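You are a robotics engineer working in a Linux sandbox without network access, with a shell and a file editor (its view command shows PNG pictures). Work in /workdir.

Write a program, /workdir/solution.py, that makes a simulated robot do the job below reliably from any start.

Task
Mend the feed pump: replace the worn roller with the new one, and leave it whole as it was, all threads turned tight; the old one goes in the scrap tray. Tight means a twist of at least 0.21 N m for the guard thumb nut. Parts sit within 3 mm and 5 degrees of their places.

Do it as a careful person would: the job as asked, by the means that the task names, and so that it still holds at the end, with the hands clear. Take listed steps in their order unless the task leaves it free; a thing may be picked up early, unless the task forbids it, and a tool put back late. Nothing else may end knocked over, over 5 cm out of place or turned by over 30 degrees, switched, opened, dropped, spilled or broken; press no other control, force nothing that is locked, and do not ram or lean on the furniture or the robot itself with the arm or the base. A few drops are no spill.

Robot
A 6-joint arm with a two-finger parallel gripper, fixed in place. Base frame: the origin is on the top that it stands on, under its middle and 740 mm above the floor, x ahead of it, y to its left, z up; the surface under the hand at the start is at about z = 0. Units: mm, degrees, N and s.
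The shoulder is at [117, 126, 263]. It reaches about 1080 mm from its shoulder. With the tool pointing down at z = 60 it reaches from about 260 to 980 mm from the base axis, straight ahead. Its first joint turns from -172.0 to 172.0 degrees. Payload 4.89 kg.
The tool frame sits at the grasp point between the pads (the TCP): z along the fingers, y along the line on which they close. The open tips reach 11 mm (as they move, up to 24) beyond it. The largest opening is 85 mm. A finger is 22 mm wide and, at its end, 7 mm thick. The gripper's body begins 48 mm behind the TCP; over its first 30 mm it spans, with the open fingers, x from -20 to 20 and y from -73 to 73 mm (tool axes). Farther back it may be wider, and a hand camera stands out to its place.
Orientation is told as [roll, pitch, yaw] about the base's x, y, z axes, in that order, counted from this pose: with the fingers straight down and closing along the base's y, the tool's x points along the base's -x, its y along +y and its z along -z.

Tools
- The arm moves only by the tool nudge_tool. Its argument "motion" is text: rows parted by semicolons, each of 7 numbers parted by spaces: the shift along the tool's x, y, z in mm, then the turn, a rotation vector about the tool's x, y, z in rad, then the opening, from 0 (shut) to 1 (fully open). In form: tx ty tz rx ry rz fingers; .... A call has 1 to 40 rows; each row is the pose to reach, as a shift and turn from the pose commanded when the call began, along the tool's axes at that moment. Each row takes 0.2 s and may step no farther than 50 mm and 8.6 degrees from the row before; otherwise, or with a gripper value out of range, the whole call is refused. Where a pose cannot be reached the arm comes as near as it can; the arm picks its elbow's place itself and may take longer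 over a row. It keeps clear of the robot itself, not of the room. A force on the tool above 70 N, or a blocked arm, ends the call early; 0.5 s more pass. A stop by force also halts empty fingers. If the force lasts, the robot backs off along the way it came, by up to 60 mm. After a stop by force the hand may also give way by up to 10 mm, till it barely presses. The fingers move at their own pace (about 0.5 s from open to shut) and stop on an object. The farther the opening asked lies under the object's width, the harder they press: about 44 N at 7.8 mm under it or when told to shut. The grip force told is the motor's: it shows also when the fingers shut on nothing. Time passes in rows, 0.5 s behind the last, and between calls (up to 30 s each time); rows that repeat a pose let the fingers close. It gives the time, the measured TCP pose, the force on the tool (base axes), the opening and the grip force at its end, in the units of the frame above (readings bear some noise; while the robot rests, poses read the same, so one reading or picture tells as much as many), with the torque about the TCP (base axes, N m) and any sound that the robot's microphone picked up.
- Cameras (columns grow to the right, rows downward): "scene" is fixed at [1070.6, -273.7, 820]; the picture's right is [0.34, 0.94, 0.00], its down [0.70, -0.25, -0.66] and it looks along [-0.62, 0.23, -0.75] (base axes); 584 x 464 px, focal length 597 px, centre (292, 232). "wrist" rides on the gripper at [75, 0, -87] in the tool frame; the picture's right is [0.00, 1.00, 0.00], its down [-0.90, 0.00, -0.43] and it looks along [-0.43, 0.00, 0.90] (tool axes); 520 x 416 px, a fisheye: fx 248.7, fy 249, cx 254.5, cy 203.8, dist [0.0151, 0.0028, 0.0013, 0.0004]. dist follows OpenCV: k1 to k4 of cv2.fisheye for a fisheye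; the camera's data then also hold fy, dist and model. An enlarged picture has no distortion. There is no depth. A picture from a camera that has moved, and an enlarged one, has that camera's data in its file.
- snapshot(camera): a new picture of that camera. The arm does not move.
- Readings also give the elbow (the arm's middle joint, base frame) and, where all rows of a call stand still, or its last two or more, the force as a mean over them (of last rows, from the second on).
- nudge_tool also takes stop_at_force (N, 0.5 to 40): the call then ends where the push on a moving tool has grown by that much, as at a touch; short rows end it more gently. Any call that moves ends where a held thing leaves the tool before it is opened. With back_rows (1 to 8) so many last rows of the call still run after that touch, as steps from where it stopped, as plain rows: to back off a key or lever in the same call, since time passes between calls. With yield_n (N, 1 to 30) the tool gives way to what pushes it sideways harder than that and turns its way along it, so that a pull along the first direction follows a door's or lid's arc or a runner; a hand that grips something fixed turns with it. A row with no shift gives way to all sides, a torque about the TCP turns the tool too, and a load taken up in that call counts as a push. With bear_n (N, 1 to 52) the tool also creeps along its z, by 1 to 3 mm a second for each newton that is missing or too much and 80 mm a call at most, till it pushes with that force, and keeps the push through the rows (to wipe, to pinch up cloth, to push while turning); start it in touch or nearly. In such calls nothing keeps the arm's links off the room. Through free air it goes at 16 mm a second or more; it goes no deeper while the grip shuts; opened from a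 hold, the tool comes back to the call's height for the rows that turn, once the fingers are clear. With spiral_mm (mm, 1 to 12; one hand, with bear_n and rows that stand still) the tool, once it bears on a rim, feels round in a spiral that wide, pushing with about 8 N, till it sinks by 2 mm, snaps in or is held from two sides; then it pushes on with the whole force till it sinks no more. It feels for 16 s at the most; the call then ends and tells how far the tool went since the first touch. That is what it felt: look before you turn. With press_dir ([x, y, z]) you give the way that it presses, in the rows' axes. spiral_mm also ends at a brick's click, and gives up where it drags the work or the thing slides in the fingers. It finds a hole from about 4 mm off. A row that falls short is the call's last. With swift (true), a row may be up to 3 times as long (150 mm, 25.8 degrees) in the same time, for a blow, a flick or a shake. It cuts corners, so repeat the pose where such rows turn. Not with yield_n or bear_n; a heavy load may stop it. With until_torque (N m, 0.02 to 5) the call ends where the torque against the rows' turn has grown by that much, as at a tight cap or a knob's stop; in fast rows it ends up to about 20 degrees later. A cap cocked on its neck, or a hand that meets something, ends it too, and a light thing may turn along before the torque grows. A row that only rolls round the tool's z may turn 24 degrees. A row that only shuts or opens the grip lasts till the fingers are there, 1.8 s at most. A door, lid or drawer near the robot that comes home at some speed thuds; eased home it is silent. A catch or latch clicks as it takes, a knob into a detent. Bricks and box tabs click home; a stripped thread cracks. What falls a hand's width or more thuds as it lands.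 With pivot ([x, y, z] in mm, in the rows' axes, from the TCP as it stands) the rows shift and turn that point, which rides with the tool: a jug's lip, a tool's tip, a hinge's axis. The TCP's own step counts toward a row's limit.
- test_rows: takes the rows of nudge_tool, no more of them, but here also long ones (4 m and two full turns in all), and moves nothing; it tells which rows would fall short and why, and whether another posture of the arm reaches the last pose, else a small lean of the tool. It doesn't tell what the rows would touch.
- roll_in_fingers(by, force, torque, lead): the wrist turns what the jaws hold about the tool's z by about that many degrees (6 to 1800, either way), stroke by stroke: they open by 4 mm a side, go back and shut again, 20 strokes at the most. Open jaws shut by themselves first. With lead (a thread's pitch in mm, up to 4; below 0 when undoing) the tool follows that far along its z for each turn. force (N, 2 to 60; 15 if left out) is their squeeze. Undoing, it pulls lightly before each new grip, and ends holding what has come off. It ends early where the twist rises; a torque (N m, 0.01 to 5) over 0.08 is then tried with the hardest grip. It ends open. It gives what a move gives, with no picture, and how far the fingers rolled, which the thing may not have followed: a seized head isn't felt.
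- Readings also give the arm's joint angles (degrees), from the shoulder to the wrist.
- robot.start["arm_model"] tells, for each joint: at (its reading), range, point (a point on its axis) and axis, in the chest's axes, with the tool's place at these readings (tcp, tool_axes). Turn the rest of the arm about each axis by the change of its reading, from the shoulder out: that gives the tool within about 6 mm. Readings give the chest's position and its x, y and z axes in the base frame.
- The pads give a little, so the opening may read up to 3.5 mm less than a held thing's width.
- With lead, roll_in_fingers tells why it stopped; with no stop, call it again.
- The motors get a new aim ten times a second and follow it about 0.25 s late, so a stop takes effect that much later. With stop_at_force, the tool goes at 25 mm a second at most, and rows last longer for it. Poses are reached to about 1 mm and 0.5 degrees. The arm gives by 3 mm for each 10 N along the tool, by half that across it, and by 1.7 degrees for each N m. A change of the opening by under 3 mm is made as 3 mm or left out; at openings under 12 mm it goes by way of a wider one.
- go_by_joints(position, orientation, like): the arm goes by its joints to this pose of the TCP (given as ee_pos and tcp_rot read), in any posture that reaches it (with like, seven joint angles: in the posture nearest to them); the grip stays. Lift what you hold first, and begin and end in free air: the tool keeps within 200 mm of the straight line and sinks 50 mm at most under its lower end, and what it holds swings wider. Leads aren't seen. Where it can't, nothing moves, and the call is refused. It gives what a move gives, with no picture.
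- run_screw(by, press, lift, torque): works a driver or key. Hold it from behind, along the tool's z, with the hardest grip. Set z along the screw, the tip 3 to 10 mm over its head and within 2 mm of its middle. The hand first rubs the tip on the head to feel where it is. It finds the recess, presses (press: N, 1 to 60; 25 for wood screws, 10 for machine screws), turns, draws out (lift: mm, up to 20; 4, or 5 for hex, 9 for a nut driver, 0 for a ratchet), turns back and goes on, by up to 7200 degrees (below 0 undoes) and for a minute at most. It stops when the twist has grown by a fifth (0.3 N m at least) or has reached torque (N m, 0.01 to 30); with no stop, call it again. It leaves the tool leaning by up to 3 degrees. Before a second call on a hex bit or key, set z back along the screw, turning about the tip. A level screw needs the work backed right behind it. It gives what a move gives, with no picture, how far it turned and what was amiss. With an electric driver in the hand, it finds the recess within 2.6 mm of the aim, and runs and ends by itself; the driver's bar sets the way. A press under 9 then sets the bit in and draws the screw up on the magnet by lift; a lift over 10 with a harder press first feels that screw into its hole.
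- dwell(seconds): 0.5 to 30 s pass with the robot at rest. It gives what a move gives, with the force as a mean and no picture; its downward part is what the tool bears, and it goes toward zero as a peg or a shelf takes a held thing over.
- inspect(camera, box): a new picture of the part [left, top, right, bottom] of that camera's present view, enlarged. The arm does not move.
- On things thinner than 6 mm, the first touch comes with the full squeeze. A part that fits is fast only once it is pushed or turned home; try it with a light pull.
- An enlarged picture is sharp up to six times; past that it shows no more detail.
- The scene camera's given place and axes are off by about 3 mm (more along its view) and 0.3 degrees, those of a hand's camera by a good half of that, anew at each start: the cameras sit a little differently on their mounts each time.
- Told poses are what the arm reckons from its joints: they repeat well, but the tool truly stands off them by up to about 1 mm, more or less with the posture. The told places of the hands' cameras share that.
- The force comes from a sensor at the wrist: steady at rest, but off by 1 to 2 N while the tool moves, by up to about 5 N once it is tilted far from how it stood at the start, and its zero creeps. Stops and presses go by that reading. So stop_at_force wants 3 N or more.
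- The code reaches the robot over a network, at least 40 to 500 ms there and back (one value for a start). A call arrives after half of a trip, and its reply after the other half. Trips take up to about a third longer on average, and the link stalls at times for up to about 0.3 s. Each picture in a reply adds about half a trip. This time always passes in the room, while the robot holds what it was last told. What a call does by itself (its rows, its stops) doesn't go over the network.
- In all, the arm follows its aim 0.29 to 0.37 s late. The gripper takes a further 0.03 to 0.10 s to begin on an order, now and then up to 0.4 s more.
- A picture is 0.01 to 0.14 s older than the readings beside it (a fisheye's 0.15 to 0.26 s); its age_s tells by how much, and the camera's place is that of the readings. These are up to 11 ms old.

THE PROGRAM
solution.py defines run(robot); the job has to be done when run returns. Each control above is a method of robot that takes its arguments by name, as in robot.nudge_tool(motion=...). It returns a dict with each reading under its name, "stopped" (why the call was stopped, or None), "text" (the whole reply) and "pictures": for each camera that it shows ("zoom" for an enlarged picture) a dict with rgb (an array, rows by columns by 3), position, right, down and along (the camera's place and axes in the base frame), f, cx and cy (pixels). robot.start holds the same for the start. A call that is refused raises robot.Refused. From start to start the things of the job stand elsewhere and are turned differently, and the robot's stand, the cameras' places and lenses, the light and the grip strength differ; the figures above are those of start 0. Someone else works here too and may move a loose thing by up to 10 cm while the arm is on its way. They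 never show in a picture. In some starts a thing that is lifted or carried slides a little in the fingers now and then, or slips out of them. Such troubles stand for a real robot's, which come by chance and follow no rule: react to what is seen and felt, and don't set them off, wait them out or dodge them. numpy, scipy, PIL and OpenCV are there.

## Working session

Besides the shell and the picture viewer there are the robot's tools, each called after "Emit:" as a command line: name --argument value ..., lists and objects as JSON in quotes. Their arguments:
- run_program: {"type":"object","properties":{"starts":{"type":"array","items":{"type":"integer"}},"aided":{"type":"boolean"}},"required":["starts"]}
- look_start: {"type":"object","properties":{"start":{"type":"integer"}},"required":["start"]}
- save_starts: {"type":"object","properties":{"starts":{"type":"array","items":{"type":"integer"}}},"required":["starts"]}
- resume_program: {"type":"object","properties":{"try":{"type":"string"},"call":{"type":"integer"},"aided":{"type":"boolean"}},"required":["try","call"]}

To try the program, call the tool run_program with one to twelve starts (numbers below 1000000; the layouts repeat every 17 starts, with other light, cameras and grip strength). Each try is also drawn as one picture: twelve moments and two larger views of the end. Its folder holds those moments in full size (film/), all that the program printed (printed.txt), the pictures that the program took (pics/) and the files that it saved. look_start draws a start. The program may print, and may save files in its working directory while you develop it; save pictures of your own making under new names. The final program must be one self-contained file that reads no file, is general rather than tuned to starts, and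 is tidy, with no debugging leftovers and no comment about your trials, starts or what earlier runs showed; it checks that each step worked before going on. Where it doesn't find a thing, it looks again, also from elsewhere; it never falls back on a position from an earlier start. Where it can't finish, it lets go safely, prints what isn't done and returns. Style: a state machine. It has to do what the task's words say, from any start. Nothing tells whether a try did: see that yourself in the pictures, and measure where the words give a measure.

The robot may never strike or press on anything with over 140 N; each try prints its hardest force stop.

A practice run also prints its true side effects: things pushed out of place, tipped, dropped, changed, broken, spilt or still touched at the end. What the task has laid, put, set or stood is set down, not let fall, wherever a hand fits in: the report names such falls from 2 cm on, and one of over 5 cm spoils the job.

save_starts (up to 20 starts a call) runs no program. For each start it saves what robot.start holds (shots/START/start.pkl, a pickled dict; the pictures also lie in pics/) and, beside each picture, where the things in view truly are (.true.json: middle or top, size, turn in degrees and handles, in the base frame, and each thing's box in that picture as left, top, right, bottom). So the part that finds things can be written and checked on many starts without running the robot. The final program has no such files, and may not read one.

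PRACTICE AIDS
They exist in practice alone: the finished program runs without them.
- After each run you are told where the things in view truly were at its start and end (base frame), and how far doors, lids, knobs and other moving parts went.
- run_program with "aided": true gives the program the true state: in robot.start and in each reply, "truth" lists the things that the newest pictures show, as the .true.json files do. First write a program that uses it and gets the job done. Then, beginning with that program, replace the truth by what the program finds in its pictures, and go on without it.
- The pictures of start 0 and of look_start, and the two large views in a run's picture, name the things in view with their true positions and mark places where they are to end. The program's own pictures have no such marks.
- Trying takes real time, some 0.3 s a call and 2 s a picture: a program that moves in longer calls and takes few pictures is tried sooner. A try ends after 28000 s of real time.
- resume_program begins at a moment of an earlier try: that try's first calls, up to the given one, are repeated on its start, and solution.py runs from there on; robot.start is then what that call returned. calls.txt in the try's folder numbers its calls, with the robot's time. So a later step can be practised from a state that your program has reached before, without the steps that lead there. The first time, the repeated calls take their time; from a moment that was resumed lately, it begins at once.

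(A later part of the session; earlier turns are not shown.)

```bash
cd /workdir && cat src/e_arm.py dev/debug.py dev/drops.py dev/io_.py dev/lg.sh; ls runs/017_start37; ls runs/017_start37/film
```

```text
# ---------------------------------------------------------------- the arm

class Dropped(Trouble):
    """The held part has left the fingers."""


WRIST_LIMIT = 162.0
ROWS_PER_CALL = 40


class Arm:
    """Moves the tool along rows of absolute poses and takes the pictures."""

    def __init__(self, robot):
        self.robot, self.reading = robot, robot.start
        self.aim = self.tool
        self.opening = min(self.width, FULL_OPENING)
        self.mount = np.zeros(6)
        picture = robot.start["pictures"]["wrist"]
        self.socket = apply(np.linalg.inv(self.tool), picture["position"])
        self.lens = View(picture, robot.start, self.socket)
        model = robot.start["arm_model"]
        self.foot = np.add(robot.start["chest position"], model["point"][0])[:2]
        self.sidestep = float(np.dot(model["axis"][1], np.subtract(model["tcp"], model["point"][0])))
        self.wrist_zero = self.wrist - self.swing(self.tool) + yaw_of(self.tool)

    @property
    def tool(self):
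        return tool_pose(self.reading)

    @property
    def wrist(self):
        return self.reading["joint angles"][-1]

    @property
    def twist(self):
        return self.reading["ft_torque"][2]

    @property
    def width(self):
        return self.reading["gripper_width"]

    # ---- what a pose, or each of several, asks of the arm

    def swing(self, m):
        """The angle of the first joint."""
        out = m[..., :2, 3] - 240 * m[..., :2, 2] - self.foot
        aside = np.clip(self.sidestep / np.linalg.norm(out, axis=-1), -1, 1)
        return np.degrees(np.arctan2(out[..., 1], out[..., 0]) - np.arcsin(aside))

    def wrist_at(self, m):
        """The angle of the last joint."""
        return wrap(self.swing(m) - np.degrees(np.arctan2(-m[..., 0, 1], m[..., 1, 1])) + self.wrist_zero)

    def strain(self, m):
        """A cost that grows as the arm folds up tightly or has to turn its wrist far."""
        out = np.linalg.norm(m[..., :2, 3] - 200 * m[..., :2, 2] - self.foot, axis=-1)
        wrist = self.wrist_at(m)
        return (np.maximum(305 - 0.4 * np.maximum(m[..., 2, 3] - 30, 0) - out, 0) * 4 + np.maximum(out - 800, 0) / 2
                + np.abs(wrist - self.wrist) / 50 + np.maximum(np.abs(wrist) - WRIST_LIMIT, 0) * 10)

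    def wrist_room(self, room, m):
        """The room beside the housings of the wrist's joints."""
        angle = np.radians(self.swing(m))
        across = np.stack([-np.sin(angle), np.cos(angle), 0 * angle], axis=-1)
        link = np.cross(across, m[..., :3, 2])
        second = m[..., :3, 3] - 242 * m[..., :3, 2]
        first = second + 100 * link / np.linalg.norm(link, axis=-1, keepdims=True)
        return room.beside(np.stack([second, first, first - 127 * across], axis=-2) - 55 * UP) - 50

    def with_wrist(self, m, angle):
        """The same place, with the last joint at this angle."""
        return pose(m[:3, 3], turn("z", self.wrist_at(m) - angle) @ m[:3, :3])

    # ---- ways

    def spin(self, a, b):
        """The turn about the vertical from one pose to another, the way that the last joint can go."""
        short = wrap(yaw_of(b) - yaw_of(a))
        return short + 360 * round((self.wrist_at(a) - self.wrist_at(b) - short) / 360)

    def leg(self, a, b, step=48.0, spin=None, roll=23.0):
        """Poses along the straight way from a to b."""
        spin = self.spin(a, b) if spin is None else spin
        way = b[:3, 3] - a[:3, 3]
        lean = Rotation.from_matrix(a[:3, :3].T @ turn("z", -spin) @ b[:3, :3]).as_rotvec()
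        leaning = math.degrees(np.linalg.norm(lean))
        rolls_only = leaning < 0.01 and np.linalg.norm(way[:2]) < 0.01 and abs(way[2]) < 2 and tilt_of(a) > 179.99
        count = max(1, math.ceil(np.linalg.norm(way) / step),
                    math.ceil(abs(spin) / roll if rolls_only else (abs(spin) + leaning) / 8.4))
        return [pose(a[:3, 3] + way * t, turn("z", spin * t) @ a[:3, :3] @ Rotation.from_rotvec(lean * t).as_matrix())
                for t in np.arange(1, count + 1) / count]

    def route(self, target, height):
        """Poses that go up to a height, across and down to the target."""
        poses = [self.aim]
        if poses[-1][2, 3] < height - 1:
            poses += self.leg(poses[-1], at_height(poses[-1], height), spin=0)
            poses += poses[-1:]
        over = at_height(target, max(height, target[2, 3]))
        spin = self.spin(poses[-1], over)
        on_the_way = 8.0 * max(1, math.ceil(np.linalg.norm(over[:3, 3] - poses[-1][:3, 3]) / 48))
        if abs(spin) > on_the_way + 20 and tilt_of(poses[-1]) > 178:
            level = pointing_down(poses[-1][:3, 3], yaw_of(poses[-1]))
            first = math.copysign(abs(spin) - on_the_way, spin)
            if abs(self.wrist_at(level) - first) < WRIST_LIMIT:
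                poses += self.leg(poses[-1], level, spin=0)
                poses += self.leg(level, pointing_down(level[:3, 3], yaw_of(level) + first), spin=first)
        poses += self.leg(poses[-1], over)
        if target[2, 3] < over[2, 3] - 1:
            poses += poses[-1:] + self.leg(over, target, spin=0)
        return poses[1:]

    def motion(self, rows):
        """Rows of (pose, opening) as the text that the robot takes."""
        lines, last = [], np.zeros(3)
        for m, opening in rows:
            move = np.linalg.inv(self.aim) @ m
            vector = Rotation.from_matrix(move[:3, :3]).as_rotvec()
            if np.linalg.norm(vector - last) > math.pi:
                vector *= 1 - 2 * math.pi / np.linalg.norm(vector)
            last = vector
            lines.append(" ".join("%.5f" % v for v in (*move[:3, 3], *vector, opening / FULL_OPENING)))
        return "; ".join(lines)

    def reaches(self, poses):
        """Tell, without moving, whether the arm can go through these poses."""
        rows = [(m, self.opening) for m in poses[::-math.ceil(len(poses) / ROWS_PER_CALL)][::-1]]
        return "fall short" not in self.robot.test_rows(motion=self.motion(rows))["text"]

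    # ---- moving

    def follow(self, rows, **options):
        """Run rows of (pose, opening); tell why they were stopped, if they were."""
        for first in range(0, len(rows), ROWS_PER_CALL):
            batch = rows[first:first + ROWS_PER_CALL]
            self.reading = self.robot.nudge_tool(motion=self.motion(batch), **options)
            stopped = self.reading["stopped"] or ("out of reach" if "out of reach" in self.reading["text"] else None)
            if stopped:
                self._stopped_on(batch, stopped)
                return stopped
            self.aim, self.opening = batch[-1]
        return None

    def _stopped_on(self, batch, reason):
        """Work out the pose that is commanded after a stop."""
        way = batch[-1][0][:3, 3] - self.aim[:3, 3]
        if "on the row's line" in reason and np.linalg.norm(way) > 0.1:
            way /= np.linalg.norm(way)
            self.aim = shifted(self.aim, way * np.dot(self.tool[:3, 3] - self.aim[:3, 3], way))
        else:
            self.aim = self.tool
        self.opening = min(batch[::-1], key=lambda row: np.abs(row[0] - self.aim).sum())[1]

    def check_grip(self, stopped=None):
        if self.opening == 0 and stopped and "as much as was asked" not in stopped:
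            self.grip(0)
        if self.opening == 0 and self.width < 4:
            raise Dropped("the fingers are empty")

    def through(self, poses, opening=None):
        """Move through free air; it is trouble if the arm does not get there."""
        opening = self.opening if opening is None else opening
        stopped = self.follow([(m, opening) for m in poses + poses[-1:]])
        self.check_grip(stopped)
        if stopped:
            raise Trouble("the arm did not get there (%s)" % stopped)
        if np.linalg.norm(self.reading["contact_force"]) < 3:
            self._reckon_aim()

    def _reckon_aim(self):
        """A free tool stands at the commanded pose, within the joints' play: keep the aim that near."""
        tool, play = self.tool, np.radians([0.35, 0.35, 0.25])
        twist = np.clip(Rotation.from_matrix(self.aim[:3, :3] @ tool[:3, :3].T).as_rotvec(), -play, play)
        self.aim = pose(tool[:3, 3] + np.clip((self.aim - tool)[:3, 3], -0.8, 0.8),
                        Rotation.from_rotvec(twist).as_matrix() @ tool[:3, :3])

    def move(self, target, opening=None):
        self.through(self.leg(self.aim, target), opening)

    def settle(self, target):
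        """Go to a pose close by, and take out most of what the joints' play leaves of the error."""
        self.move(target)
        for _ in range(2):
            error = (target - self.tool)[:3, 3] * (1, 1, 0)
            if np.linalg.norm(error) > 0.8:
                self.move(pose(self.aim[:3, 3] + 0.7 * error, target[:3, :3]))

    def feel(self, shift, force, step=5.0):
        """Go straight on till the push has grown by this force; tell whether it did."""
        rows = [(m, self.opening) for m in self.leg(self.aim, shifted(self.aim, shift), step, spin=0)]
        stopped = self.follow(rows, stop_at_force=force)
        self.check_grip(stopped)
        return bool(stopped)

    def grip(self, opening):
        self.follow([(self.aim, opening)])
        self.opening = opening

    # ---- pictures

    def snapshot(self):
        reply = self.robot.snapshot(camera="wrist")
        return View(reply["pictures"]["wrist"], self.reading, self.socket, self.mount)

    def close_up(self, points, margin):
        """An enlarged picture of these points from the hand camera."""
        lens = self.lens
        points = apply(lens.tool @ np.linalg.inv(self.tool), points)
        pixels = lens.project(points)
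        low, high = pixels.min(axis=0), pixels.max(axis=0)
        scale = lens.pixels_per_mm(points.mean(axis=0))
        half = np.clip((high - low).max() / 2 + margin * scale, max(45, 50 * scale), 150)
        middle = np.clip((low + high) / 2, half, (lens.width - half, lens.height - half))
        reply = self.robot.inspect(camera="wrist", box=[int(v) for v in (*(middle - half), *(middle + half))])
        return View(reply["pictures"]["zoom"], self.reading, self.socket, self.mount)




# ======== dev instrumentation
import time as _time, os as _os, pickle as _pickle, sys as _sys
_N = [0]
_LOG = open('log.txt', 'w')
_say = print
def _log(*a):
    _say(*a, file=_LOG, flush=True)
def print(*a):
    if isinstance(a[0], Exception) and not isinstance(a[0], Trouble):
        import traceback; _log(traceback.format_exc())
    _log('>>', *a); _say('c%d' % _T.get('calls', 0), *a)
np.set_printoptions(suppress=True)
_T = {}
_plain_run = run
def _draw(v, solids, m, name):
    im = v.rgb.astype(np.uint8).copy()
    im[~v.clear] = im[~v.clear] * 0.8 + np.array([30, 0, 30])
    o = Outline(v, solids, m)
    if len(o.points):
        off, st = o.nearest_edges(3)
        for p, d, s in zip(o.pixels, off, st):
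            cv2.circle(im, tuple(np.rint(p).astype(int).tolist()), 1, (0, 255, 0) if abs(d) < 1.2 and s > .025 else (255, 0, 0), -1)
    cv2.imwrite(name, im[..., ::-1], [cv2.IMWRITE_JPEG_QUALITY, 80])
_fit_init = Fit.__init__
def _fit(self, views, solids, m, *a, **k):
    _fit_init(self, views, solids, m, *a, **k)
    _N[0] += 1
    _log('      fit#%d %s pic%d match %.2f seen %.2f p %s yaw %.1f tilt %.1f moved %s' % (_N[0], solids[0].group, getattr(views[0], 'n', -1), self.match, self.seen, self.pose[:3, 3].round(1), yaw_of(self.pose), tilt_of(self.pose), (self.pose - m)[:3, 3].round(1)), ('mount %s %s' % (self.mount[:3].round(2), np.degrees(self.mount[3:]).round(2))) if k.get('mount') is not None else '')
    if _T.get('draw', True) and self.match > 0.3:
        _draw(views[0], solids, self.pose, 'fit_%03d.jpg' % _N[0])
Fit.__init__ = _fit
_view_init = View.__init__
def _view(self, picture, reading, on_hand=None, mount=np.zeros(6)):
    _view_init(self, picture, reading, on_hand, mount)
    self.n = _T.get('calls', 0)
    _T.setdefault('views', {})[self.n] = ({k: v for k, v in picture.items() if k != 'rgb'}, {k: reading[k] for k in ('ee_pos', 'tcp_rot', 'gripper_width')}, on_hand, mount, _T.get('truth'), _T.get('state'), None if _T.get('job') is None else _T['job'].in_hand)
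View.__init__ = _view
class _Spy:
    def __init__(s, robot):
        s._r = robot; s.start = robot.start; s.Refused = robot.Refused
    def __getattr__(s, name):
        f = getattr(s._r, name)
        def call(**k):
            r = f(**k)
            _T['calls'] = _T.get('calls', 0) + 1
            if r.get('truth'): _T['truth'] = r['truth']
            if name not in ('snapshot', 'inspect', 'test_rows'):
                extra = [l for l in r['text'].split('\n') if l.split(':')[0] not in ('clock', 'ee_pos', 'tcp_rot', 'contact_force', 'ft_torque', 'gripper_width', 'grip_force', 'joint angles', 'elbow', 'chest position', 'chest axes', 'mean force', "joints allow a turn about the tool's z of")]
                _log('    c%d t%.0f n%d %s p%s r%s F%s Tz %.2f w%.1f j6 %.0f %s' % (_T['calls'], r['clock'], k.get('motion', '').count(';') + 1, {a: b for a, b in k.items() if a != 'motion'} or '', r['ee_pos'], r['tcp_rot'], r['contact_force'], r['ft_torque'][2], r['gripper_width'], r['joint angles'][-1], ' | '.join(extra).replace("the commanded pose now lies on the row's line, as far along as the tool got", 'LINE').replace('the force on the tool changed by as much as was asked', 'FORCE')))
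            elif r.get('truth'):
                now = sorted((t['name'][-9:], t['centre'], t['yaw'], t['tilt']) for t in r['truth'] if 'centre' in t)
                seen = _T.setdefault('seen', set())
                new = [t for t in now if str(t) not in seen]
                seen.update(str(t) for t in now)
                if new: _log('      truth', ' '.join('%s%s/%d/%d' % (n, [int(v) for v in c], y, t) for n, c, y, t in new))
            return r
        return call
def _trace(name):
    f = getattr(Job, name)
    def g(self, *a, **k):
        _T['state'] = (name, self.part and self.part.name); _T['job'] = self
        _log('STATE', name, self.part and self.part.name, 'c%d' % _T.get('calls', 0), 'cpu %.0f' % _time.process_time())
        if not a:
            keep = self.robot, self.arm.robot, self.arm.lens
            self.robot = self.arm.robot = self.arm.lens = None
            _T.setdefault('saves', {}).setdefault(_T.get('calls', 0), (name, _freeze(self)))
            self.robot, self.arm.robot, self.arm.lens = keep
        return f(self, *a, **k)
    g.__name__ = name
    setattr(Job, name, g)
def _freeze(job):
    things = {t.name: {k: v for k, v in vars(t).items() if k in ('pose', 'seat', 'fitted', 'first_hold', 'lift')} for t in [job.pump, job.tray, *job.parts]}
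    import copy
    return copy.deepcopy(dict(things=things, remove=[p.name for p in job.to_remove], fit=[p.name for p in job.to_fit], part=job.part and job.part.name, in_hand=job.in_hand, aim=job.arm.aim, opening=job.arm.opening, mount=job.arm.mount, bare=np.packbits(job.bench.bare), taken=np.packbits(job.bench.taken), certain=np.packbits(job.bench.certain), extra={k: v for k, v in vars(job).items() if k in ('axis', 'gripped')}))
< truncated lines 295-419 >
...     s.files.append((f, j))
        s.file = {}
        used = set()
        for n in sorted(s.meta):
            p = s.meta[n][0]
            for f, j in s.files:
                if f not in used and np.allclose(j['position'], p['position'], atol=1e-3) and abs(j['f'] - p['f']) < 1e-2 and abs(j['cx'] - p['cx']) < 1e-2 and np.allclose(j['along'], p['along'], atol=1e-4):
                    s.file[n] = f; used.add(f); break
    def view(s, n, mount=None):
        p, reading, on_hand, m, truth, state, in_hand = s.meta[n]
        p = dict(p); p['rgb'] = cv2.imread(s.file[n])[..., ::-1].copy()
        if on_hand is True: on_hand = np.array([75, 0, -86.2])
        if on_hand is False: on_hand, m = None, np.zeros(6)
        v = L.View(p, reading, on_hand, m if mount is None else mount)
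        v.truth, v.state, v.in_hand, v.n, v.reading = truth, state, in_hand, n, reading
        return v
class Fake:
    class Refused(Exception): pass
    def __init__(s, start): s.start = start
    def test_rows(s, motion): return {'text': 'every row is in reach'}
def thaw(R, call, layout):
    name, z = R.dbg['saves'][call]
    job = L.Job(Fake(start(layout)))
    by = {t.name: t for t in [job.pump, job.tray, *job.parts]}
    for n, d in z['things'].items():
        for k, v in d.items(): setattr(by[n], k, v)
    job.to_remove = [by[n] for n in z['remove']]; job.to_fit = [by[n] for n in z['fit']]
    job.part = by.get(z['part']); job.in_hand = z['in_hand']
    job.arm.aim, job.arm.opening, job.arm.mount = z['aim'], z['opening'], z['mount']
    n = np.prod(L.Bench.SHAPE)
    job.bench.bare = np.unpackbits(z['bare'])[:n].reshape(L.Bench.SHAPE).astype(bool)
    job.bench.taken = np.unpackbits(z['taken'])[:n].reshape(L.Bench.SHAPE).astype(bool)
    job.bench.certain = np.unpackbits(z.get('certain', z['taken']))[:n].reshape(L.Bench.SHAPE).astype(bool)
    if job.worn.seat is not None:
        job.pump.solids = L.DRIVE + [s for p in L.PINS if np.linalg.norm(job.worn.seat[:2, 3] - p) > 1 for s in L.placed(L.NEW_ROLLER[:1], L.flat(*p, L.ROLLER_Z))]
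    job.surveyed = True
    return job
def benchmap(job, but=None):
    h = job.bench.heights(job.known(but))
    im = np.zeros(h.shape + (3,), np.uint8)
    im[job.bench.bare] = (0, 110, 0); im[job.bench.taken] = (70, 70, 70)
    im[h > 0] = (200, 200, 0); im[h > 29] = (255, 120, 0); im[h > 50] = (0, 0, 255); im[h > 200] = (255, 0, 0)
    return np.ascontiguousarray(im[::-1][170:620, 60:400])
#!/bin/bash
# lg.sh run from-call lines [width]
awk -v c="$2" '{ if (match($0, /c[0-9]+ (t|cpu)/)) { n=substr($0,RSTART+1,RLENGTH-3)+0; if (n>=c) f=1 } } f{print}' /workdir/runs/$1/log.txt | sed -E 's/^ *//; s/ +/ /g; s/stopped in row/STOP/; s/.stop_at_force.: //' | cut -c1-${4:-160} | head -$3
calls.txt
dbg.pkl
film
film.png
fit_002.jpg
fit_004.jpg
fit_005.jpg
fit_006.jpg
fit_007.jpg
fit_008.jpg
fit_009.jpg
fit_010.jpg
fit_011.jpg
fit_012.jpg
fit_013.jpg
fit_014.jpg
fit_015.jpg
fit_016.jpg
fit_017.jpg
fit_018.jpg
fit_019.jpg
fit_020.jpg
fit_021.jpg
fit_022.jpg
fit_023.jpg
fit_024.jpg
fit_025.jpg
fit_026.jpg
fit_027.jpg
fit_028.jpg
fit_029.jpg
fit_030.jpg
fit_031.jpg
fit_032.jpg
fit_033.jpg
fit_034.jpg
fit_035.jpg
fit_036.jpg
fit_037.jpg
fit_038.jpg
fit_039.jpg
fit_049.jpg
fit_053.jpg
fit_057.jpg
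fit_061.jpg
fit_065.jpg
fit_069.jpg
fit_072.jpg
fit_073.jpg
fit_074.jpg
fit_075.jpg
fit_076.jpg
fit_077.jpg
fit_078.jpg
fit_079.jpg
fit_082.jpg
fit_085.jpg
fit_088.jpg
fit_089.jpg
fit_092.jpg
fit_093.jpg
fit_097.jpg
fit_1007.jpg
fit_101.jpg
fit_1011.jpg
fit_1014.jpg
fit_1018.jpg
fit_1034.jpg
fit_1035.jpg
fit_1039.jpg
fit_1044.jpg
fit_1045.jpg
fit_1046.jpg
fit_1047.jpg
fit_1048.jpg
fit_1049.jpg
fit_105.jpg
fit_1050.jpg
fit_1051.jpg
fit_1052.jpg
fit_1053.jpg
fit_1054.jpg
fit_1055.jpg
fit_1056.jpg
fit_1057.jpg
fit_1058.jpg
fit_1059.jpg
fit_1060.jpg
fit_1061.jpg
fit_1062.jpg
fit_1063.jpg
fit_1064.jpg
fit_1065.jpg
fit_1066.jpg
fit_1067.jpg
fit_1068.jpg
fit_1069.jpg
fit_1070.jpg
fit_1071.jpg
fit_1075.jpg
fit_1076.jpg
fit_1077.jpg
fit_1078.jpg
fit_1079.jpg
fit_1080.jpg
fit_1081.jpg
fit_1082.jpg
fit_1084.jpg
fit_1085.jpg
fit_1086.jpg
fit_1087.jpg
fit_1088.jpg
fit_1089.jpg
fit_109.jpg
fit_1090.jpg
fit_1091.jpg
fit_1092.jpg
fit_1093.jpg
fit_1094.jpg
fit_1095.jpg
fit_1097.jpg
fit_1099.jpg
fit_1101.jpg
fit_1103.jpg
fit_1104.jpg
fit_1105.jpg
fit_1106.jpg
fit_1107.jpg
fit_1108.jpg
fit_1109.jpg
fit_1110.jpg
fit_1111.jpg
fit_1114.jpg
fit_1115.jpg
fit_1116.jpg
fit_1118.jpg
fit_1119.jpg
fit_1120.jpg
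fit_1121.jpg
fit_1122.jpg
fit_1123.jpg
fit_1124.jpg
fit_1125.jpg
fit_1126.jpg
fit_1127.jpg
fit_1128.jpg
fit_1129.jpg
fit_1130.jpg
fit_1131.jpg
fit_1132.jpg
fit_1133.jpg
fit_1134.jpg
fit_1135.jpg
fit_1138.jpg
fit_1139.jpg
fit_1140.jpg
fit_1141.jpg
fit_1142.jpg
fit_1143.jpg
fit_1144.jpg
fit_1145.jpg
fit_1146.jpg
fit_1147.jpg
fit_1148.jpg
fit_1149.jpg
fit_1150.jpg
fit_1151.jpg
fit_1154.jpg
fit_1155.jpg
fit_1156.jpg
fit_1158.jpg
fit_1160.jpg
fit_1161.jpg
fit_1162.jpg
fit_1163.jpg
fit_1164.jpg
fit_1165.jpg
fit_1166.jpg
fit_1167.jpg
fit_1168.jpg
fit_1169.jpg
fit_1170.jpg
fit_1171.jpg
fit_1172.jpg
fit_1173.jpg
fit_1174.jpg
fit_1175.jpg
fit_1177.jpg
fit_1179.jpg
fit_1180.jpg
fit_1181.jpg
fit_1183.jpg
fit_1200.jpg
fit_1201.jpg
fit_1202.jpg
fit_1204.jpg
fit_1205.jpg
fit_1206.jpg
fit_1208.jpg
fit_1209.jpg
fit_1210.jpg
fit_1212.jpg
fit_1213.jpg
fit_1214.jpg
fit_1216.jpg
fit_1217.jpg
fit_1218.jpg
fit_1220.jpg
fit_1221.jpg
fit_1222.jpg
fit_1223.jpg
fit_1226.jpg
fit_1227.jpg
fit_1231.jpg
fit_1233.jpg
fit_1237.jpg
fit_1241.jpg
fit_1244.jpg
fit_1245.jpg
fit_1246.jpg
fit_1248.jpg
fit_1249.jpg
fit_1250.jpg
fit_1252.jpg
fit_1253.jpg
fit_1254.jpg
fit_1258.jpg
fit_1259.jpg
fit_1262.jpg
fit_1263.jpg
fit_1267.jpg
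fit_1271.jpg
fit_1273.jpg
fit_1275.jpg
fit_1277.jpg
fit_128.jpg
fit_1288.jpg
fit_1289.jpg
fit_129.jpg
fit_1290.jpg
fit_1291.jpg
fit_1292.jpg
fit_1293.jpg
fit_1294.jpg
fit_1295.jpg
fit_1296.jpg
fit_1297.jpg
fit_1298.jpg
fit_1299.jpg
fit_130.jpg
fit_1300.jpg
fit_1301.jpg
fit_1302.jpg
fit_1303.jpg
fit_1304.jpg
fit_1305.jpg
fit_1306.jpg
fit_1307.jpg
fit_1308.jpg
fit_1309.jpg
fit_1310.jpg
fit_1311.jpg
fit_1318.jpg
fit_132.jpg
fit_1320.jpg
fit_1321.jpg
fit_1322.jpg
fit_1323.jpg
fit_1324.jpg
fit_1325.jpg
fit_1327.jpg
fit_1328.jpg
fit_1329.jpg
fit_133.jpg
fit_1330.jpg
fit_1331.jpg
fit_1332.jpg
fit_1333.jpg
fit_1334.jpg
fit_1335.jpg
fit_1339.jpg
fit_1340.jpg
fit_1341.jpg
fit_1343.jpg
fit_1352.jpg
fit_1354.jpg
fit_1355.jpg
fit_1356.jpg
fit_1359.jpg
fit_136.jpg
fit_1360.jpg
fit_1361.jpg
fit_1362.jpg
fit_1363.jpg
fit_1364.jpg
fit_1365.jpg
fit_1366.jpg
fit_1367.jpg
fit_1368.jpg
fit_1369.jpg
fit_137.jpg
fit_1370.jpg
fit_1371.jpg
fit_1372.jpg
fit_1373.jpg
fit_1374.jpg
fit_1375.jpg
fit_1376.jpg
fit_1377.jpg
fit_1378.jpg
fit_1379.jpg
fit_138.jpg
fit_1380.jpg
fit_1381.jpg
fit_1382.jpg
fit_1383.jpg
fit_1386.jpg
fit_1387.jpg
fit_1390.jpg
fit_1391.jpg
fit_1392.jpg
fit_1393.jpg
fit_1394.jpg
fit_1395.jpg
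fit_1396.jpg
fit_1397.jpg
fit_1398.jpg
fit_1399.jpg
fit_140.jpg
fit_1400.jpg
fit_1401.jpg
fit_1402.jpg
fit_1403.jpg
fit_1404.jpg
fit_1405.jpg
fit_1406.jpg
fit_1407.jpg
fit_141.jpg
fit_1411.jpg
fit_1412.jpg
fit_1415.jpg
fit_1416.jpg
fit_1417.jpg
fit_1418.jpg
fit_1419.jpg
fit_142.jpg
fit_1420.jpg
fit_1421.jpg
fit_1422.jpg
fit_1423.jpg
fit_1424.jpg
fit_1425.jpg
fit_1426.jpg
fit_1427.jpg
fit_1428.jpg
fit_1429.jpg
fit_1430.jpg
fit_1431.jpg
fit_1438.jpg
fit_1439.jpg
fit_1440.jpg
fit_1441.jpg
fit_1442.jpg
fit_1443.jpg
fit_1444.jpg
fit_1445.jpg
fit_1447.jpg
fit_1448.jpg
fit_1449.jpg
fit_145.jpg
fit_1450.jpg
fit_1451.jpg
fit_1452.jpg
fit_1453.jpg
fit_1454.jpg
fit_1455.jpg
fit_1457.jpg
fit_1459.jpg
fit_1460.jpg
fit_1462.jpg
fit_1463.jpg
fit_1464.jpg
fit_1465.jpg
fit_1466.jpg
fit_1467.jpg
fit_1468.jpg
fit_1469.jpg
fit_1470.jpg
fit_1471.jpg
fit_1474.jpg
fit_1475.jpg
fit_1476.jpg
fit_1478.jpg
fit_1479.jpg
fit_1480.jpg
fit_1481.jpg
fit_1482.jpg
fit_1483.jpg
fit_1484.jpg
fit_1485.jpg
fit_1486.jpg
fit_1487.jpg
fit_1488.jpg
fit_1489.jpg
fit_149.jpg
fit_1490.jpg
fit_1491.jpg
fit_1492.jpg
fit_1493.jpg
fit_1494.jpg
fit_1495.jpg
fit_1496.jpg
fit_1499.jpg
fit_1500.jpg
fit_1501.jpg
fit_1502.jpg
fit_1503.jpg
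fit_1506.jpg
fit_1509.jpg
fit_1510.jpg
fit_1512.jpg
fit_1514.jpg
fit_1515.jpg
fit_1516.jpg
fit_1518.jpg
fit_1519.jpg
fit_1522.jpg
fit_1524.jpg
fit_1526.jpg
fit_1527.jpg
fit_153.jpg
fit_1534.jpg
fit_1546.jpg
fit_1548.jpg
fit_1550.jpg
fit_1562.jpg
fit_1566.jpg
fit_1568.jpg
fit_1569.jpg
fit_157.jpg
fit_1570.jpg
fit_1571.jpg
fit_1572.jpg
fit_1573.jpg
fit_1574.jpg
fit_1575.jpg
fit_1576.jpg
fit_1577.jpg
fit_1580.jpg
fit_1581.jpg
fit_1582.jpg
fit_1583.jpg
fit_1584.jpg
fit_1585.jpg
fit_1586.jpg
fit_1587.jpg
fit_1588.jpg
fit_1589.jpg
fit_1590.jpg
fit_1591.jpg
fit_1592.jpg
fit_1593.jpg
fit_1594.jpg
fit_1595.jpg
fit_1596.jpg
fit_1597.jpg
fit_1598.jpg
fit_1599.jpg
fit_1602.jpg
fit_1603.jpg
fit_1606.jpg
fit_1607.jpg
fit_1608.jpg
fit_1609.jpg
fit_161.jpg
fit_1610.jpg
fit_1611.jpg
fit_1612.jpg
fit_1613.jpg
fit_1614.jpg
fit_1615.jpg
fit_1616.jpg
fit_1617.jpg
fit_1618.jpg
fit_1619.jpg
fit_162.jpg
fit_1620.jpg
fit_1621.jpg
fit_1622.jpg
fit_1623.jpg
fit_1627.jpg
fit_1628.jpg
fit_1629.jpg
fit_1630.jpg
fit_1631.jpg
fit_164.jpg
fit_165.jpg
fit_166.jpg
fit_177.jpg
fit_179.jpg
fit_181.jpg
fit_184.jpg
fit_185.jpg
fit_186.jpg
fit_188.jpg
fit_189.jpg
fit_190.jpg
fit_193.jpg
fit_197.jpg
fit_211.jpg
fit_224.jpg
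fit_225.jpg
fit_226.jpg
fit_227.jpg
fit_228.jpg
fit_229.jpg
fit_230.jpg
fit_231.jpg
fit_234.jpg
fit_235.jpg
fit_236.jpg
fit_237.jpg
fit_238.jpg
fit_239.jpg
fit_241.jpg
fit_245.jpg
fit_249.jpg
fit_252.jpg
fit_253.jpg
fit_257.jpg
fit_261.jpg
fit_265.jpg
fit_269.jpg
fit_296.jpg
fit_297.jpg
fit_298.jpg
fit_299.jpg
fit_300.jpg
fit_301.jpg
fit_302.jpg
fit_303.jpg
fit_306.jpg
fit_307.jpg
fit_308.jpg
fit_309.jpg
fit_310.jpg
fit_311.jpg
fit_312.jpg
fit_313.jpg
fit_314.jpg
fit_315.jpg
fit_316.jpg
fit_317.jpg
fit_318.jpg
fit_319.jpg
fit_323.jpg
fit_327.jpg
fit_329.jpg
fit_333.jpg
fit_337.jpg
fit_341.jpg
fit_345.jpg
fit_349.jpg
fit_352.jpg
fit_353.jpg
fit_354.jpg
fit_355.jpg
fit_356.jpg
fit_357.jpg
fit_358.jpg
fit_359.jpg
fit_361.jpg
fit_364.jpg
fit_366.jpg
fit_369.jpg
fit_373.jpg
fit_377.jpg
fit_381.jpg
fit_385.jpg
fit_389.jpg
fit_392.jpg
fit_393.jpg
fit_394.jpg
fit_395.jpg
fit_396.jpg
fit_397.jpg
fit_398.jpg
fit_399.jpg
fit_403.jpg
fit_407.jpg
fit_409.jpg
fit_412.jpg
fit_413.jpg
fit_417.jpg
fit_420.jpg
fit_421.jpg
fit_425.jpg
fit_429.jpg
fit_432.jpg
fit_434.jpg
fit_438.jpg
fit_440.jpg
fit_442.jpg
fit_443.jpg
fit_444.jpg
fit_446.jpg
fit_447.jpg
fit_453.jpg
fit_458.jpg
fit_459.jpg
fit_462.jpg
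fit_463.jpg
fit_471.jpg
fit_478.jpg
fit_479.jpg
fit_482.jpg
fit_486.jpg
fit_487.jpg
fit_496.jpg
fit_497.jpg
fit_498.jpg
fit_499.jpg
fit_500.jpg
fit_501.jpg
fit_502.jpg
fit_503.jpg
fit_506.jpg
fit_507.jpg
fit_508.jpg
fit_510.jpg
fit_511.jpg
fit_513.jpg
fit_517.jpg
fit_521.jpg
fit_525.jpg
fit_529.jpg
fit_533.jpg
fit_536.jpg
fit_537.jpg
fit_538.jpg
fit_539.jpg
fit_540.jpg
fit_541.jpg
fit_542.jpg
fit_543.jpg
fit_547.jpg
fit_551.jpg
fit_553.jpg
fit_557.jpg
fit_561.jpg
fit_564.jpg
fit_565.jpg
fit_569.jpg
fit_573.jpg
fit_576.jpg
fit_577.jpg
fit_584.jpg
fit_585.jpg
fit_586.jpg
fit_587.jpg
fit_588.jpg
fit_589.jpg
fit_590.jpg
fit_591.jpg
fit_592.jpg
fit_593.jpg
fit_596.jpg
fit_597.jpg
fit_598.jpg
fit_599.jpg
fit_600.jpg
fit_601.jpg
fit_602.jpg
fit_603.jpg
fit_604.jpg
fit_605.jpg
fit_606.jpg
fit_607.jpg
fit_608.jpg
fit_609.jpg
fit_610.jpg
fit_611.jpg
fit_612.jpg
fit_613.jpg
fit_614.jpg
fit_615.jpg
fit_616.jpg
fit_617.jpg
fit_618.jpg
fit_619.jpg
fit_626.jpg
fit_627.jpg
fit_628.jpg
fit_629.jpg
fit_630.jpg
fit_631.jpg
fit_632.jpg
fit_633.jpg
fit_634.jpg
fit_635.jpg
fit_636.jpg
fit_637.jpg
fit_638.jpg
fit_639.jpg
fit_640.jpg
fit_641.jpg
fit_642.jpg
fit_643.jpg
fit_644.jpg
fit_645.jpg
fit_646.jpg
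fit_647.jpg
fit_648.jpg
fit_649.jpg
fit_650.jpg
fit_651.jpg
fit_652.jpg
fit_653.jpg
fit_654.jpg
fit_655.jpg
fit_656.jpg
fit_657.jpg
fit_659.jpg
fit_660.jpg
fit_661.jpg
fit_662.jpg
fit_663.jpg
fit_664.jpg
fit_665.jpg
fit_666.jpg
fit_667.jpg
fit_668.jpg
fit_669.jpg
fit_670.jpg
fit_671.jpg
fit_672.jpg
fit_673.jpg
fit_674.jpg
fit_675.jpg
fit_676.jpg
fit_677.jpg
fit_678.jpg
fit_679.jpg
fit_680.jpg
fit_681.jpg
fit_682.jpg
fit_683.jpg
fit_684.jpg
fit_685.jpg
fit_686.jpg
fit_687.jpg
fit_688.jpg
fit_689.jpg
fit_690.jpg
fit_691.jpg
fit_692.jpg
fit_693.jpg
fit_694.jpg
fit_695.jpg
fit_696.jpg
fit_697.jpg
fit_698.jpg
fit_699.jpg
fit_700.jpg
fit_701.jpg
fit_702.jpg
fit_703.jpg
fit_704.jpg
fit_713.jpg
fit_714.jpg
fit_715.jpg
fit_716.jpg
fit_717.jpg
fit_718.jpg
fit_719.jpg
fit_720.jpg
fit_723.jpg
fit_725.jpg
fit_726.jpg
fit_727.jpg
fit_737.jpg
fit_738.jpg
fit_739.jpg
fit_740.jpg
fit_741.jpg
fit_742.jpg
fit_743.jpg
fit_744.jpg
fit_745.jpg
fit_746.jpg
fit_747.jpg
fit_748.jpg
fit_749.jpg
fit_750.jpg
fit_751.jpg
fit_752.jpg
fit_753.jpg
fit_754.jpg
fit_755.jpg
fit_756.jpg
fit_758.jpg
fit_759.jpg
fit_760.jpg
fit_761.jpg
fit_762.jpg
fit_763.jpg
fit_764.jpg
fit_765.jpg
fit_766.jpg
fit_767.jpg
fit_768.jpg
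fit_769.jpg
fit_770.jpg
fit_771.jpg
fit_772.jpg
fit_773.jpg
fit_774.jpg
fit_775.jpg
fit_776.jpg
fit_777.jpg
fit_779.jpg
fit_781.jpg
fit_785.jpg
fit_787.jpg
fit_791.jpg
fit_795.jpg
fit_799.jpg
fit_807.jpg
fit_808.jpg
fit_812.jpg
fit_815.jpg
fit_816.jpg
fit_818.jpg
fit_819.jpg
fit_820.jpg
fit_821.jpg
fit_822.jpg
fit_823.jpg
fit_824.jpg
fit_825.jpg
fit_826.jpg
fit_827.jpg
fit_828.jpg
fit_829.jpg
fit_830.jpg
fit_831.jpg
fit_832.jpg
fit_833.jpg
fit_834.jpg
fit_835.jpg
fit_836.jpg
fit_837.jpg
fit_838.jpg
fit_839.jpg
fit_840.jpg
fit_841.jpg
fit_843.jpg
fit_844.jpg
fit_845.jpg
fit_846.jpg
fit_847.jpg
fit_848.jpg
fit_850.jpg
fit_851.jpg
fit_852.jpg
fit_853.jpg
fit_854.jpg
fit_855.jpg
fit_856.jpg
fit_857.jpg
fit_858.jpg
fit_859.jpg
fit_860.jpg
fit_861.jpg
fit_862.jpg
fit_863.jpg
fit_864.jpg
fit_865.jpg
fit_866.jpg
fit_867.jpg
fit_868.jpg
fit_869.jpg
fit_870.jpg
fit_871.jpg
fit_872.jpg
fit_873.jpg
fit_874.jpg
fit_875.jpg
fit_876.jpg
fit_877.jpg
fit_878.jpg
fit_880.jpg
fit_881.jpg
fit_882.jpg
fit_884.jpg
fit_885.jpg
fit_886.jpg
fit_888.jpg
fit_889.jpg
fit_890.jpg
fit_891.jpg
fit_892.jpg
fit_893.jpg
fit_897.jpg
fit_898.jpg
fit_900.jpg
fit_902.jpg
fit_903.jpg
fit_904.jpg
fit_906.jpg
fit_908.jpg
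fit_910.jpg
fit_911.jpg
fit_912.jpg
fit_914.jpg
fit_915.jpg
fit_917.jpg
fit_920.jpg
fit_921.jpg
fit_922.jpg
fit_925.jpg
fit_928.jpg
fit_929.jpg
fit_930.jpg
fit_931.jpg
fit_932.jpg
fit_934.jpg
fit_935.jpg
fit_936.jpg
fit_937.jpg
fit_938.jpg
fit_939.jpg
fit_940.jpg
fit_941.jpg
fit_943.jpg
fit_944.jpg
fit_945.jpg
fit_946.jpg
fit_947.jpg
fit_948.jpg
fit_950.jpg
fit_951.jpg
fit_952.jpg
fit_954.jpg
fit_955.jpg
fit_956.jpg
fit_958.jpg
fit_959.jpg
fit_960.jpg
fit_962.jpg
fit_967.jpg
fit_968.jpg
fit_970.jpg
fit_971.jpg
fit_974.jpg
fit_978.jpg
fit_982.jpg
fit_983.jpg
fit_986.jpg
fit_987.jpg
fit_995.jpg
log.txt
pics
printed.txt
solution.py
00_0s.png
01_26s.png
02_75s.png
03_102s.png
04_138s.png
05_174s.png
06_290s.png
07_366s.png
08_453s.png
09_559s.png
10_801s.png
11_899s.png
```

```bash
cd /workdir && cat dev/drops.py; grep -v 'fit#' runs/017_start37/log.txt | sed -E 's/^ *//; s/ +/ /g' | cut -c1-170 | awk '/c3[5-9] /{f=1} f{print}' | head -60
```

```text
# ======== drop practice
import random as _random
_D = dict(left=Counter(), fuse=None, rng=None)
_PER = 2
def _drop_call(s, **k):
    job = _T.get('job')
    if _D['rng'] is None:
        _D['rng'] = _random.Random(str(s.start['ee_pos']) + str(float(np.asarray(s.start['pictures']['scene']['rgb']).mean())) + 'a')
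    rng = _D['rng']
    held = job is not None and job.in_hand is not None and not job.part.fitted and job.arm.opening == 0
    if not held:
        _D['fuse'] = None
        return _Spy.__getattr__(s, 'nudge_tool')(**k)
    key = (job.part.name, job.part in job.to_remove)
    if _D['fuse'] is None:
        _D['fuse'] = 1e9
        if tilt_of(job.in_hand) > 176 and _D['left'][key] < _PER:
            _D['left'][key] += 1
            if rng.random() < 0.65: _D['fuse'] = rng.uniform(0.6, 4.5)
    rows = k['motion'].split('; ')
    if _D['fuse'] > 0.2 * len(rows):
        _D['fuse'] -= 0.2 * len(rows) + 0.6
        return _Spy.__getattr__(s, 'nudge_tool')(**k)
    n = max(0, int(_D['fuse'] / 0.2))
    rows = (rows + rows[-1:] * 3)[:min(n + 3, 40)]
    rows = rows[:n] + [r.rsplit(' ', 1)[0] + ' %.3f' % ((job.part.width + 7) / 85) for r in rows[n:]]
    _D['fuse'] = None
    _log('DROP', key)
    r = dict(_Spy.__getattr__(s, 'nudge_tool')(motion='; '.join(rows)))
    r['stopped'] = 'the held thing left the tool'
    return r
_Spy.nudge_tool = _drop_call
_gu = Job.give_up
def _give_up(self):
    part = self.part
    _log('LOST', part and part.name)
    if part is None or part is self.guard or part.fitted or _D.setdefault('lost', Counter())[part] > 0: return _gu(self)
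    _D['lost'][part] += 1
    if self.in_hand is not None:
        try: self.put_down()
        except Exception: return _gu(self)
    part.pose = None
    self.to_remove = [p for p in self.to_remove if p is not part]; self.to_fit = [p for p in self.to_fit if p is not part]
    return self.choose
Job.give_up = _give_up
_fa = Job.find_again
def _find_again(self):
    _D['n'] = _D.get('n', 0) + 1
    if _D['n'] > 1:
        _D['n'] = 0
        return self.give_up
    r = _fa(self)
    if r == self.choose:
        _D['n'] = 0
        t = self.sought
        _log('FOUND', t.name, (apply(t.pose, t.middle) if t in self.parts else t.pose[:3, 3]).round(1), 'tilt %.0f yaw %.0f' % (tilt_of(t.pose), yaw_of(t.pose)))
    return r
Job.find_again = _find_again
MOST_VISITS = 14
c35 t90 n4 p[593.7, -222.0, 66.3] r[-0.3, -0.2, 105.1] F[0.6, -0.4, 0.5] Tz 0.00 w30.0 j6 -141 
truth thumb nut[594, -221, 48]/107/0
c37 t92 n2 p[594.0, -221.7, 39.3] r[-0.3, -0.2, 105.1] F[0.2, -0.2, 0.5] Tz 0.00 w30.0 j6 -141 
c38 t94 n8 {'stop_at_force': 4} p[594.3, -221.9, 26.3] r[-0.3, -0.2, 105.1] F[0.1, 0.4, 1.1] Tz 0.00 w30.0 j6 -141 stopped in row 8: FORCE; LINE
c39 t95 n1 p[594.3, -221.9, 26.3] r[-0.3, -0.2, 105.1] F[-0.2, -0.1, 0.4] Tz -0.01 w41.6 j6 -141 
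c40 t96 n2 p[594.4, -221.9, 56.4] r[-0.3, -0.2, 105.1] F[0.2, -0.7, -0.1] Tz -0.03 w41.6 j6 -141 
STATE unscrew thumb nut 2 c40 cpu 6
c41 t102 n22 p[475.6, -207.6, 196.6] r[-0.1, 0.1, 154.6] F[0.1, -0.5, 0.7] Tz -0.03 w41.6 j6 162 
truth thumb nut[595, -221, 8]/107/0
c43 t104 n4 p[475.5, -207.3, 166.2] r[-0.1, 0.1, 154.6] F[0.0, -0.2, 0.0] Tz 0.00 w41.6 j6 162 
c45 t105 n2 p[475.5, -207.3, 166.2] r[-0.1, 0.1, 154.6] F[0.1, -0.1, 0.2] Tz 0.00 w41.6 j6 162 
c46 t106 n4 {'stop_at_force': 6} p[475.7, -207.4, 146.8] r[-0.1, 0.1, 154.6] F[0.1, -0.6, 0.3] Tz 0.00 w41.6 j6 162 
c47 t108 n1 p[475.7, -207.6, 146.9] r[-0.1, 0.1, 154.6] F[0.0, -3.1, -0.1] Tz -0.12 w28.1 j6 162 
c48 t112 n17 p[475.6, -207.9, 148.0] r[-0.1, 0.1, 118.4] F[0.6, -1.0, -5.5] Tz 0.00 w28.1 j6 -162 
c49 t121 n36 p[475.5, -207.4, 148.6] r[0.0, 0.0, 118.4] F[0.3, -0.9, -6.1] Tz -0.03 w28.7 j6 -162 
c50 t129 n36 p[475.8, -207.8, 150.1] r[-0.1, 0.0, 118.6] F[1.5, -1.1, -6.5] Tz -0.01 w29.7 j6 -162 
c51 t138 n36 p[475.4, -207.5, 150.9] r[-0.1, 0.2, 118.7] F[-0.3, -0.9, -5.9] Tz -0.02 w30.0 j6 -162 
c52 t147 n36 p[475.8, -207.8, 152.3] r[-0.1, 0.1, 118.4] F[1.0, -0.5, -6.1] Tz -0.03 w29.0 j6 -162 
c53 t156 n36 p[475.5, -207.4, 152.8] r[-0.2, 0.1, 118.6] F[-0.3, -0.9, -4.4] Tz -0.02 w28.1 j6 -162 
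c54 t164 n36 p[475.5, -207.6, 156.8] r[0.2, 0.1, 118.4] F[-0.2, -0.5, -0.6] Tz -0.03 w28.7 j6 -162 
c55 t166 n3 {'stop_at_force': 9} p[475.2, -207.3, 170.2] r[0.2, 0.1, 118.3] F[0.1, 0.2, -0.7] Tz -0.02 w28.7 j6 -162 
STATE park thumb nut 2 c55 cpu 6
truth thumb nut[475, -207, 152]/103/0 tor guard[410, -202, 125]/-4/0 ump drive[410, -202, 69]/-4/0
DROP ('thumb nut 2', True)
c57 t168 n6 p[593.7, -162.4, 191.6] r[0.0, -0.1, 104.9] F[0.1, -0.5, -0.1] Tz -0.01 w36.3 j6 -136 heard: thud, thud
c58 t169 n1 p[593.8, -162.4, 191.6] r[-0.1, -0.1, 104.9] F[0.0, -0.5, -0.4] Tz -0.01 w0.0 j6 -136 
>> the thumb nut 2 has left the fingers
STATE retrieve thumb nut 2 c58 cpu 7
c59 t171 n2 p[593.9, -162.5, 192.2] r[-0.1, -0.1, 104.9] F[0.3, -0.4, -0.3] Tz -0.01 w85.1 j6 -136 
STATE find_again thumb nut 2 c59 cpu 7
c60 t174 n13 p[563.2, -122.5, 380.1] r[-0.4, -0.3, -15.4] F[0.3, -0.5, -0.4] Tz -0.02 w85.1 j6 -13 
truth thumb nut[600, -222, 8]/107/0 thumb nut[608, -220, 24]/36/0
c63 t177 n5 p[618.1, -225.3, 250.2] r[0.1, -0.4, -14.9] F[-0.1, -0.4, 0.4] Tz 0.01 w85.1 j6 -20 
c65 t180 n8 p[617.6, -225.2, 199.8] r[0.1, -0.1, -104.7] F[0.9, -0.2, 0.4] Tz 0.01 w85.1 j6 70 
c67 t182 n7 p[617.7, -225.4, 200.0] r[0.1, -0.1, 165.0] F[0.0, 0.2, 0.3] Tz -0.01 w85.1 j6 160 
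c69 t188 n18 p[443.3, -296.2, 380.1] r[-0.1, 0.1, -14.9] F[0.7, -0.2, -0.7] Tz 0.00 w85.1 j6 -39 
c72 t191 n6 p[623.1, -220.2, 249.7] r[-0.1, -0.1, -14.3] F[0.2, -0.4, -0.4] Tz -0.01 w85.1 j6 -20 
c74 t194 n8 p[623.1, -220.3, 200.3] r[0.1, -0.3, -104.2] F[0.0, -0.2, 0.2] Tz 0.02 w85.1 j6 70 
c76 t196 n7 p[623.2, -220.3, 200.3] r[0.2, 0.1, 165.7] F[0.6, 0.2, -0.1] Tz -0.01 w85.1 j6 160 
c78 t202 n16 p[750.3, -235.1, 380.5] r[-0.1, 0.1, -15.2] F[0.2, -0.4, -0.4] Tz -0.03 w85.1 j6 -14 
c80 t205 n9 p[410.1, -202.4, 249.6] r[-0.2, -0.2, -29.7] F[0.4, -0.1, 0.0] Tz 0.00 w85.1 j6 -20 
c82 t207 n8 p[409.9, -203.1, 199.8] r[0.0, 0.0, -119.5] F[0.1, -0.2, -0.6] Tz 0.00 w85.1 j6 70 
c84 t210 n7 p[409.9, -203.2, 199.8] r[-0.1, 0.0, 150.5] F[-0.2, -0.2, -0.2] Tz 0.01 w85.1 j6 160 
c86 t244 n19 p[494.4, 41.9, 379.6] r[0.0, -0.2, -15.3] F[0.7, -0.1, -0.2] Tz -0.01 w85.1 j6 3 
c90 t249 n11 p[620.6, -233.6, 249.7] r[0.1, -0.2, -15.4] F[0.3, -0.1, -0.4] Tz 0.01 w85.1 j6 -20 
c92 t251 n8 p[620.5, -233.4, 200.1] r[0.0, 0.2, -105.5] F[0.2, 0.0, -0.6] Tz 0.00 w85.1 j6 70 
c94 t254 n7 p[620.6, -233.5, 200.2] r[0.0, 0.2, 164.5] F[0.7, -0.1, -0.1] Tz 0.02 w85.1 j6 160 
c96 t260 n14 p[770.8, -71.7, 250.6] r[0.0, -0.2, 3.3] F[0.2, -0.4, -0.2] Tz 0.00 w85.1 j6 -20 
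c98 t262 n8 p[770.8, -72.1, 200.4] r[0.1, 0.2, -86.6] F[-0.1, 0.1, -0.2] Tz 0.01 w85.1 j6 70 
truth sh bottle[1023, 265, 104]/19/0
c100 t264 n7 p[770.8, -72.2, 200.2] r[0.1, 0.3, -176.7] F[0.5, -0.5, -0.5] Tz 0.00 w85.1 j6 160 
c102 t270 n15 p[749.6, -49.1, 380.6] r[0.1, -0.3, -15.4] F[0.1, -0.4, -1.1] Tz -0.01 w85.1 j6 0 
c105 t273 n9 p[651.6, -405.9, 380.4] r[0.0, -0.1, -15.4] F[0.4, -0.3, -0.6] Tz -0.01 w85.1 j6 -30 
c108 t276 n6 p[618.8, -212.4, 249.8] r[0.0, -0.1, -14.1] F[0.8, -0.4, -0.3] Tz 0.00 w85.1 j6 -20 
c110 t279 n8 p[619.1, -213.0, 199.6] r[-0.1, 0.0, -103.7] F[0.6, 0.4, -0.1] Tz 0.00 w85.1 j6 70 
c112 t281 n7 p[619.2, -212.9, 199.7] r[-0.1, 0.0, 166.3] F[0.2, -0.2, -0.2] Tz 0.01 w85.1 j6 160 
c114 t287 n18 p[386.6, -158.0, 379.3] r[0.1, -0.1, -26.4] F[0.9, -0.9, -1.0] Tz -0.01 w85.1 j6 -21 
c117 t290 n7 p[624.1, -227.8, 249.6] r[0.1, 0.0, -14.7] F[0.1, 0.0, -0.8] Tz 0.00 w85.1 j6 -20 
c119 t293 n8 p[623.9, -227.9, 199.7] r[0.0, -0.1, -104.8] F[0.9, 0.1, 0.0] Tz 0.01 w85.1 j6 70 
c121 t295 n7 p[623.8, -228.0, 199.7] r[-0.1, 0.0, 165.4] F[0.0, -0.4, 0.5] Tz 0.01 w85.1 j6 160 
```

```bash
cd /workdir && grep -h "not on its seat" runs/01[2-7]_*/printed.txt | sort | uniq -c; for d in runs/01[4-7]_*; do echo -n "$d "; grep -B1 "is tight" $d/log.txt | grep -o 'p\[[^]]*\]' | awk -F, '{printf "%s ", $3}'; echo -n " | "; grep -A6 "STATE check_seat" $d/log.txt | grep fit# | awk '{printf "%s:%s ", $2, $5}'; echo; done
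```

```text
runs/014_start10  | 
runs/014_start11  146.5]  148.7]  | roller:0.97 spider:0.87 spider:0.88 handle:1.00 handle:0.97 nut:0.77 nut:0.77 nut:0.89 nut:0.67 nut:0.87 
runs/014_start2  148.1]  148.3]  | roller:0.96 spider:0.90 spider:0.86 handle:1.00 handle:1.00 handle:0.99 nut:0.70 nut:0.87 nut:0.68 nut:0.85 
runs/014_start4  147.7]  148.7]  | roller:0.97 spider:0.90 spider:0.93 handle:1.00 handle:0.99 nut:0.75 nut:0.88 nut:0.73 nut:0.94 
runs/014_start6  147.3]  144.9]  | roller:0.97 spider:0.91 spider:0.92 handle:1.00 handle:1.00 handle:1.00 nut:0.85 nut:0.88 nut:0.80 nut:0.89 
runs/014_start7  148.4]  146.1]  | roller:0.91 spider:0.88 spider:0.95 handle:1.00 handle:1.00 handle:1.00 nut:0.82 nut:0.72 nut:0.87 nut:0.61 nut:0.86 
runs/014_start8  146.1]  149.1]  | roller:0.98 spider:0.88 spider:0.90 handle:1.00 handle:0.99 nut:0.78 nut:0.89 nut:0.73 nut:0.84 
runs/014_start9  | 
runs/015_start20  145.1]  | roller:0.97 spider:0.88 spider:0.93 handle:0.99 handle:0.99 nut:0.78 nut:0.81 nut:0.88 nut:0.73 
runs/015_start26  146.9]  147.8]  | roller:0.97 spider:0.90 spider:0.91 handle:1.00 handle:0.98 nut:0.70 nut:0.86 nut:0.68 nut:0.87 
runs/015_start27  148.8]  144.6]  | roller:0.96 spider:0.90 spider:0.91 handle:1.00 handle:0.99 handle:0.99 nut:0.77 nut:0.88 nut:0.70 nut:0.88 
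runs/015_start29  146.8]  148.3]  | roller:0.98 spider:0.92 spider:0.97 handle:0.98 handle:0.98 nut:0.77 nut:0.81 nut:0.87 nut:0.65 nut:0.89 
runs/015_start30  145.1]  147.2]  | roller:0.95 spider:0.90 spider:0.92 handle:1.00 handle:1.00 handle:0.99 nut:0.83 nut:0.88 nut:0.64 nut:0.88 
runs/015_start31  148.2]  149.2]  | roller:0.97 spider:0.88 spider:0.95 handle:1.00 handle:0.97 nut:0.77 nut:0.86 nut:0.81 nut:0.88 
runs/015_start32  144.7]  146.6]  | roller:0.97 spider:0.87 spider:0.94 handle:0.99 handle:0.98 handle:0.97 nut:0.82 nut:0.86 nut:0.71 nut:0.84 
runs/015_start33  146.2]  147.8]  | roller:0.98 spider:0.92 spider:0.97 handle:0.99 handle:0.98 handle:0.99 nut:0.76 nut:0.81 nut:0.86 nut:0.75 nut:0.86 
runs/016_start34  147.8]  149.0]  | spider:0.96 handle:0.97 handle:0.98 nut:0.75 nut:0.87 nut:0.66 nut:0.81 
runs/016_start35  144.8]  145.1]  | roller:0.93 spider:0.87 spider:0.88 handle:1.00 handle:0.99 handle:0.97 nut:0.80 nut:0.77 nut:0.88 nut:0.61 nut:0.86 
runs/016_start36  147.1]  | roller:0.95 handle:0.99 handle:0.97 nut:0.70 nut:0.85 nut:0.88 
runs/016_start37  144.5]  | roller:0.96 spider:0.86 handle:0.97 nut:0.77 nut:0.88 
runs/017_start34  145.5]  149.0]  | roller:0.95 spider:0.91 spider:0.97 handle:0.97 handle:0.99 nut:0.76 nut:0.88 nut:0.68 nut:0.84 
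runs/017_start37  | roller:0.97 spider:0.82 handle:0.97 nut:0.43 
runs/017_start38  148.0]  144.8]  | roller:0.95 spider:0.85 spider:0.88 handle:0.99 handle:0.97 nut:0.65 nut:0.87 nut:0.65 nut:0.88 
runs/017_start39  145.8]  145.6]  | roller:0.96 spider:0.89 spider:0.94 handle:0.99 handle:0.97 nut:0.72 nut:0.88 nut:0.83 nut:0.87 
```

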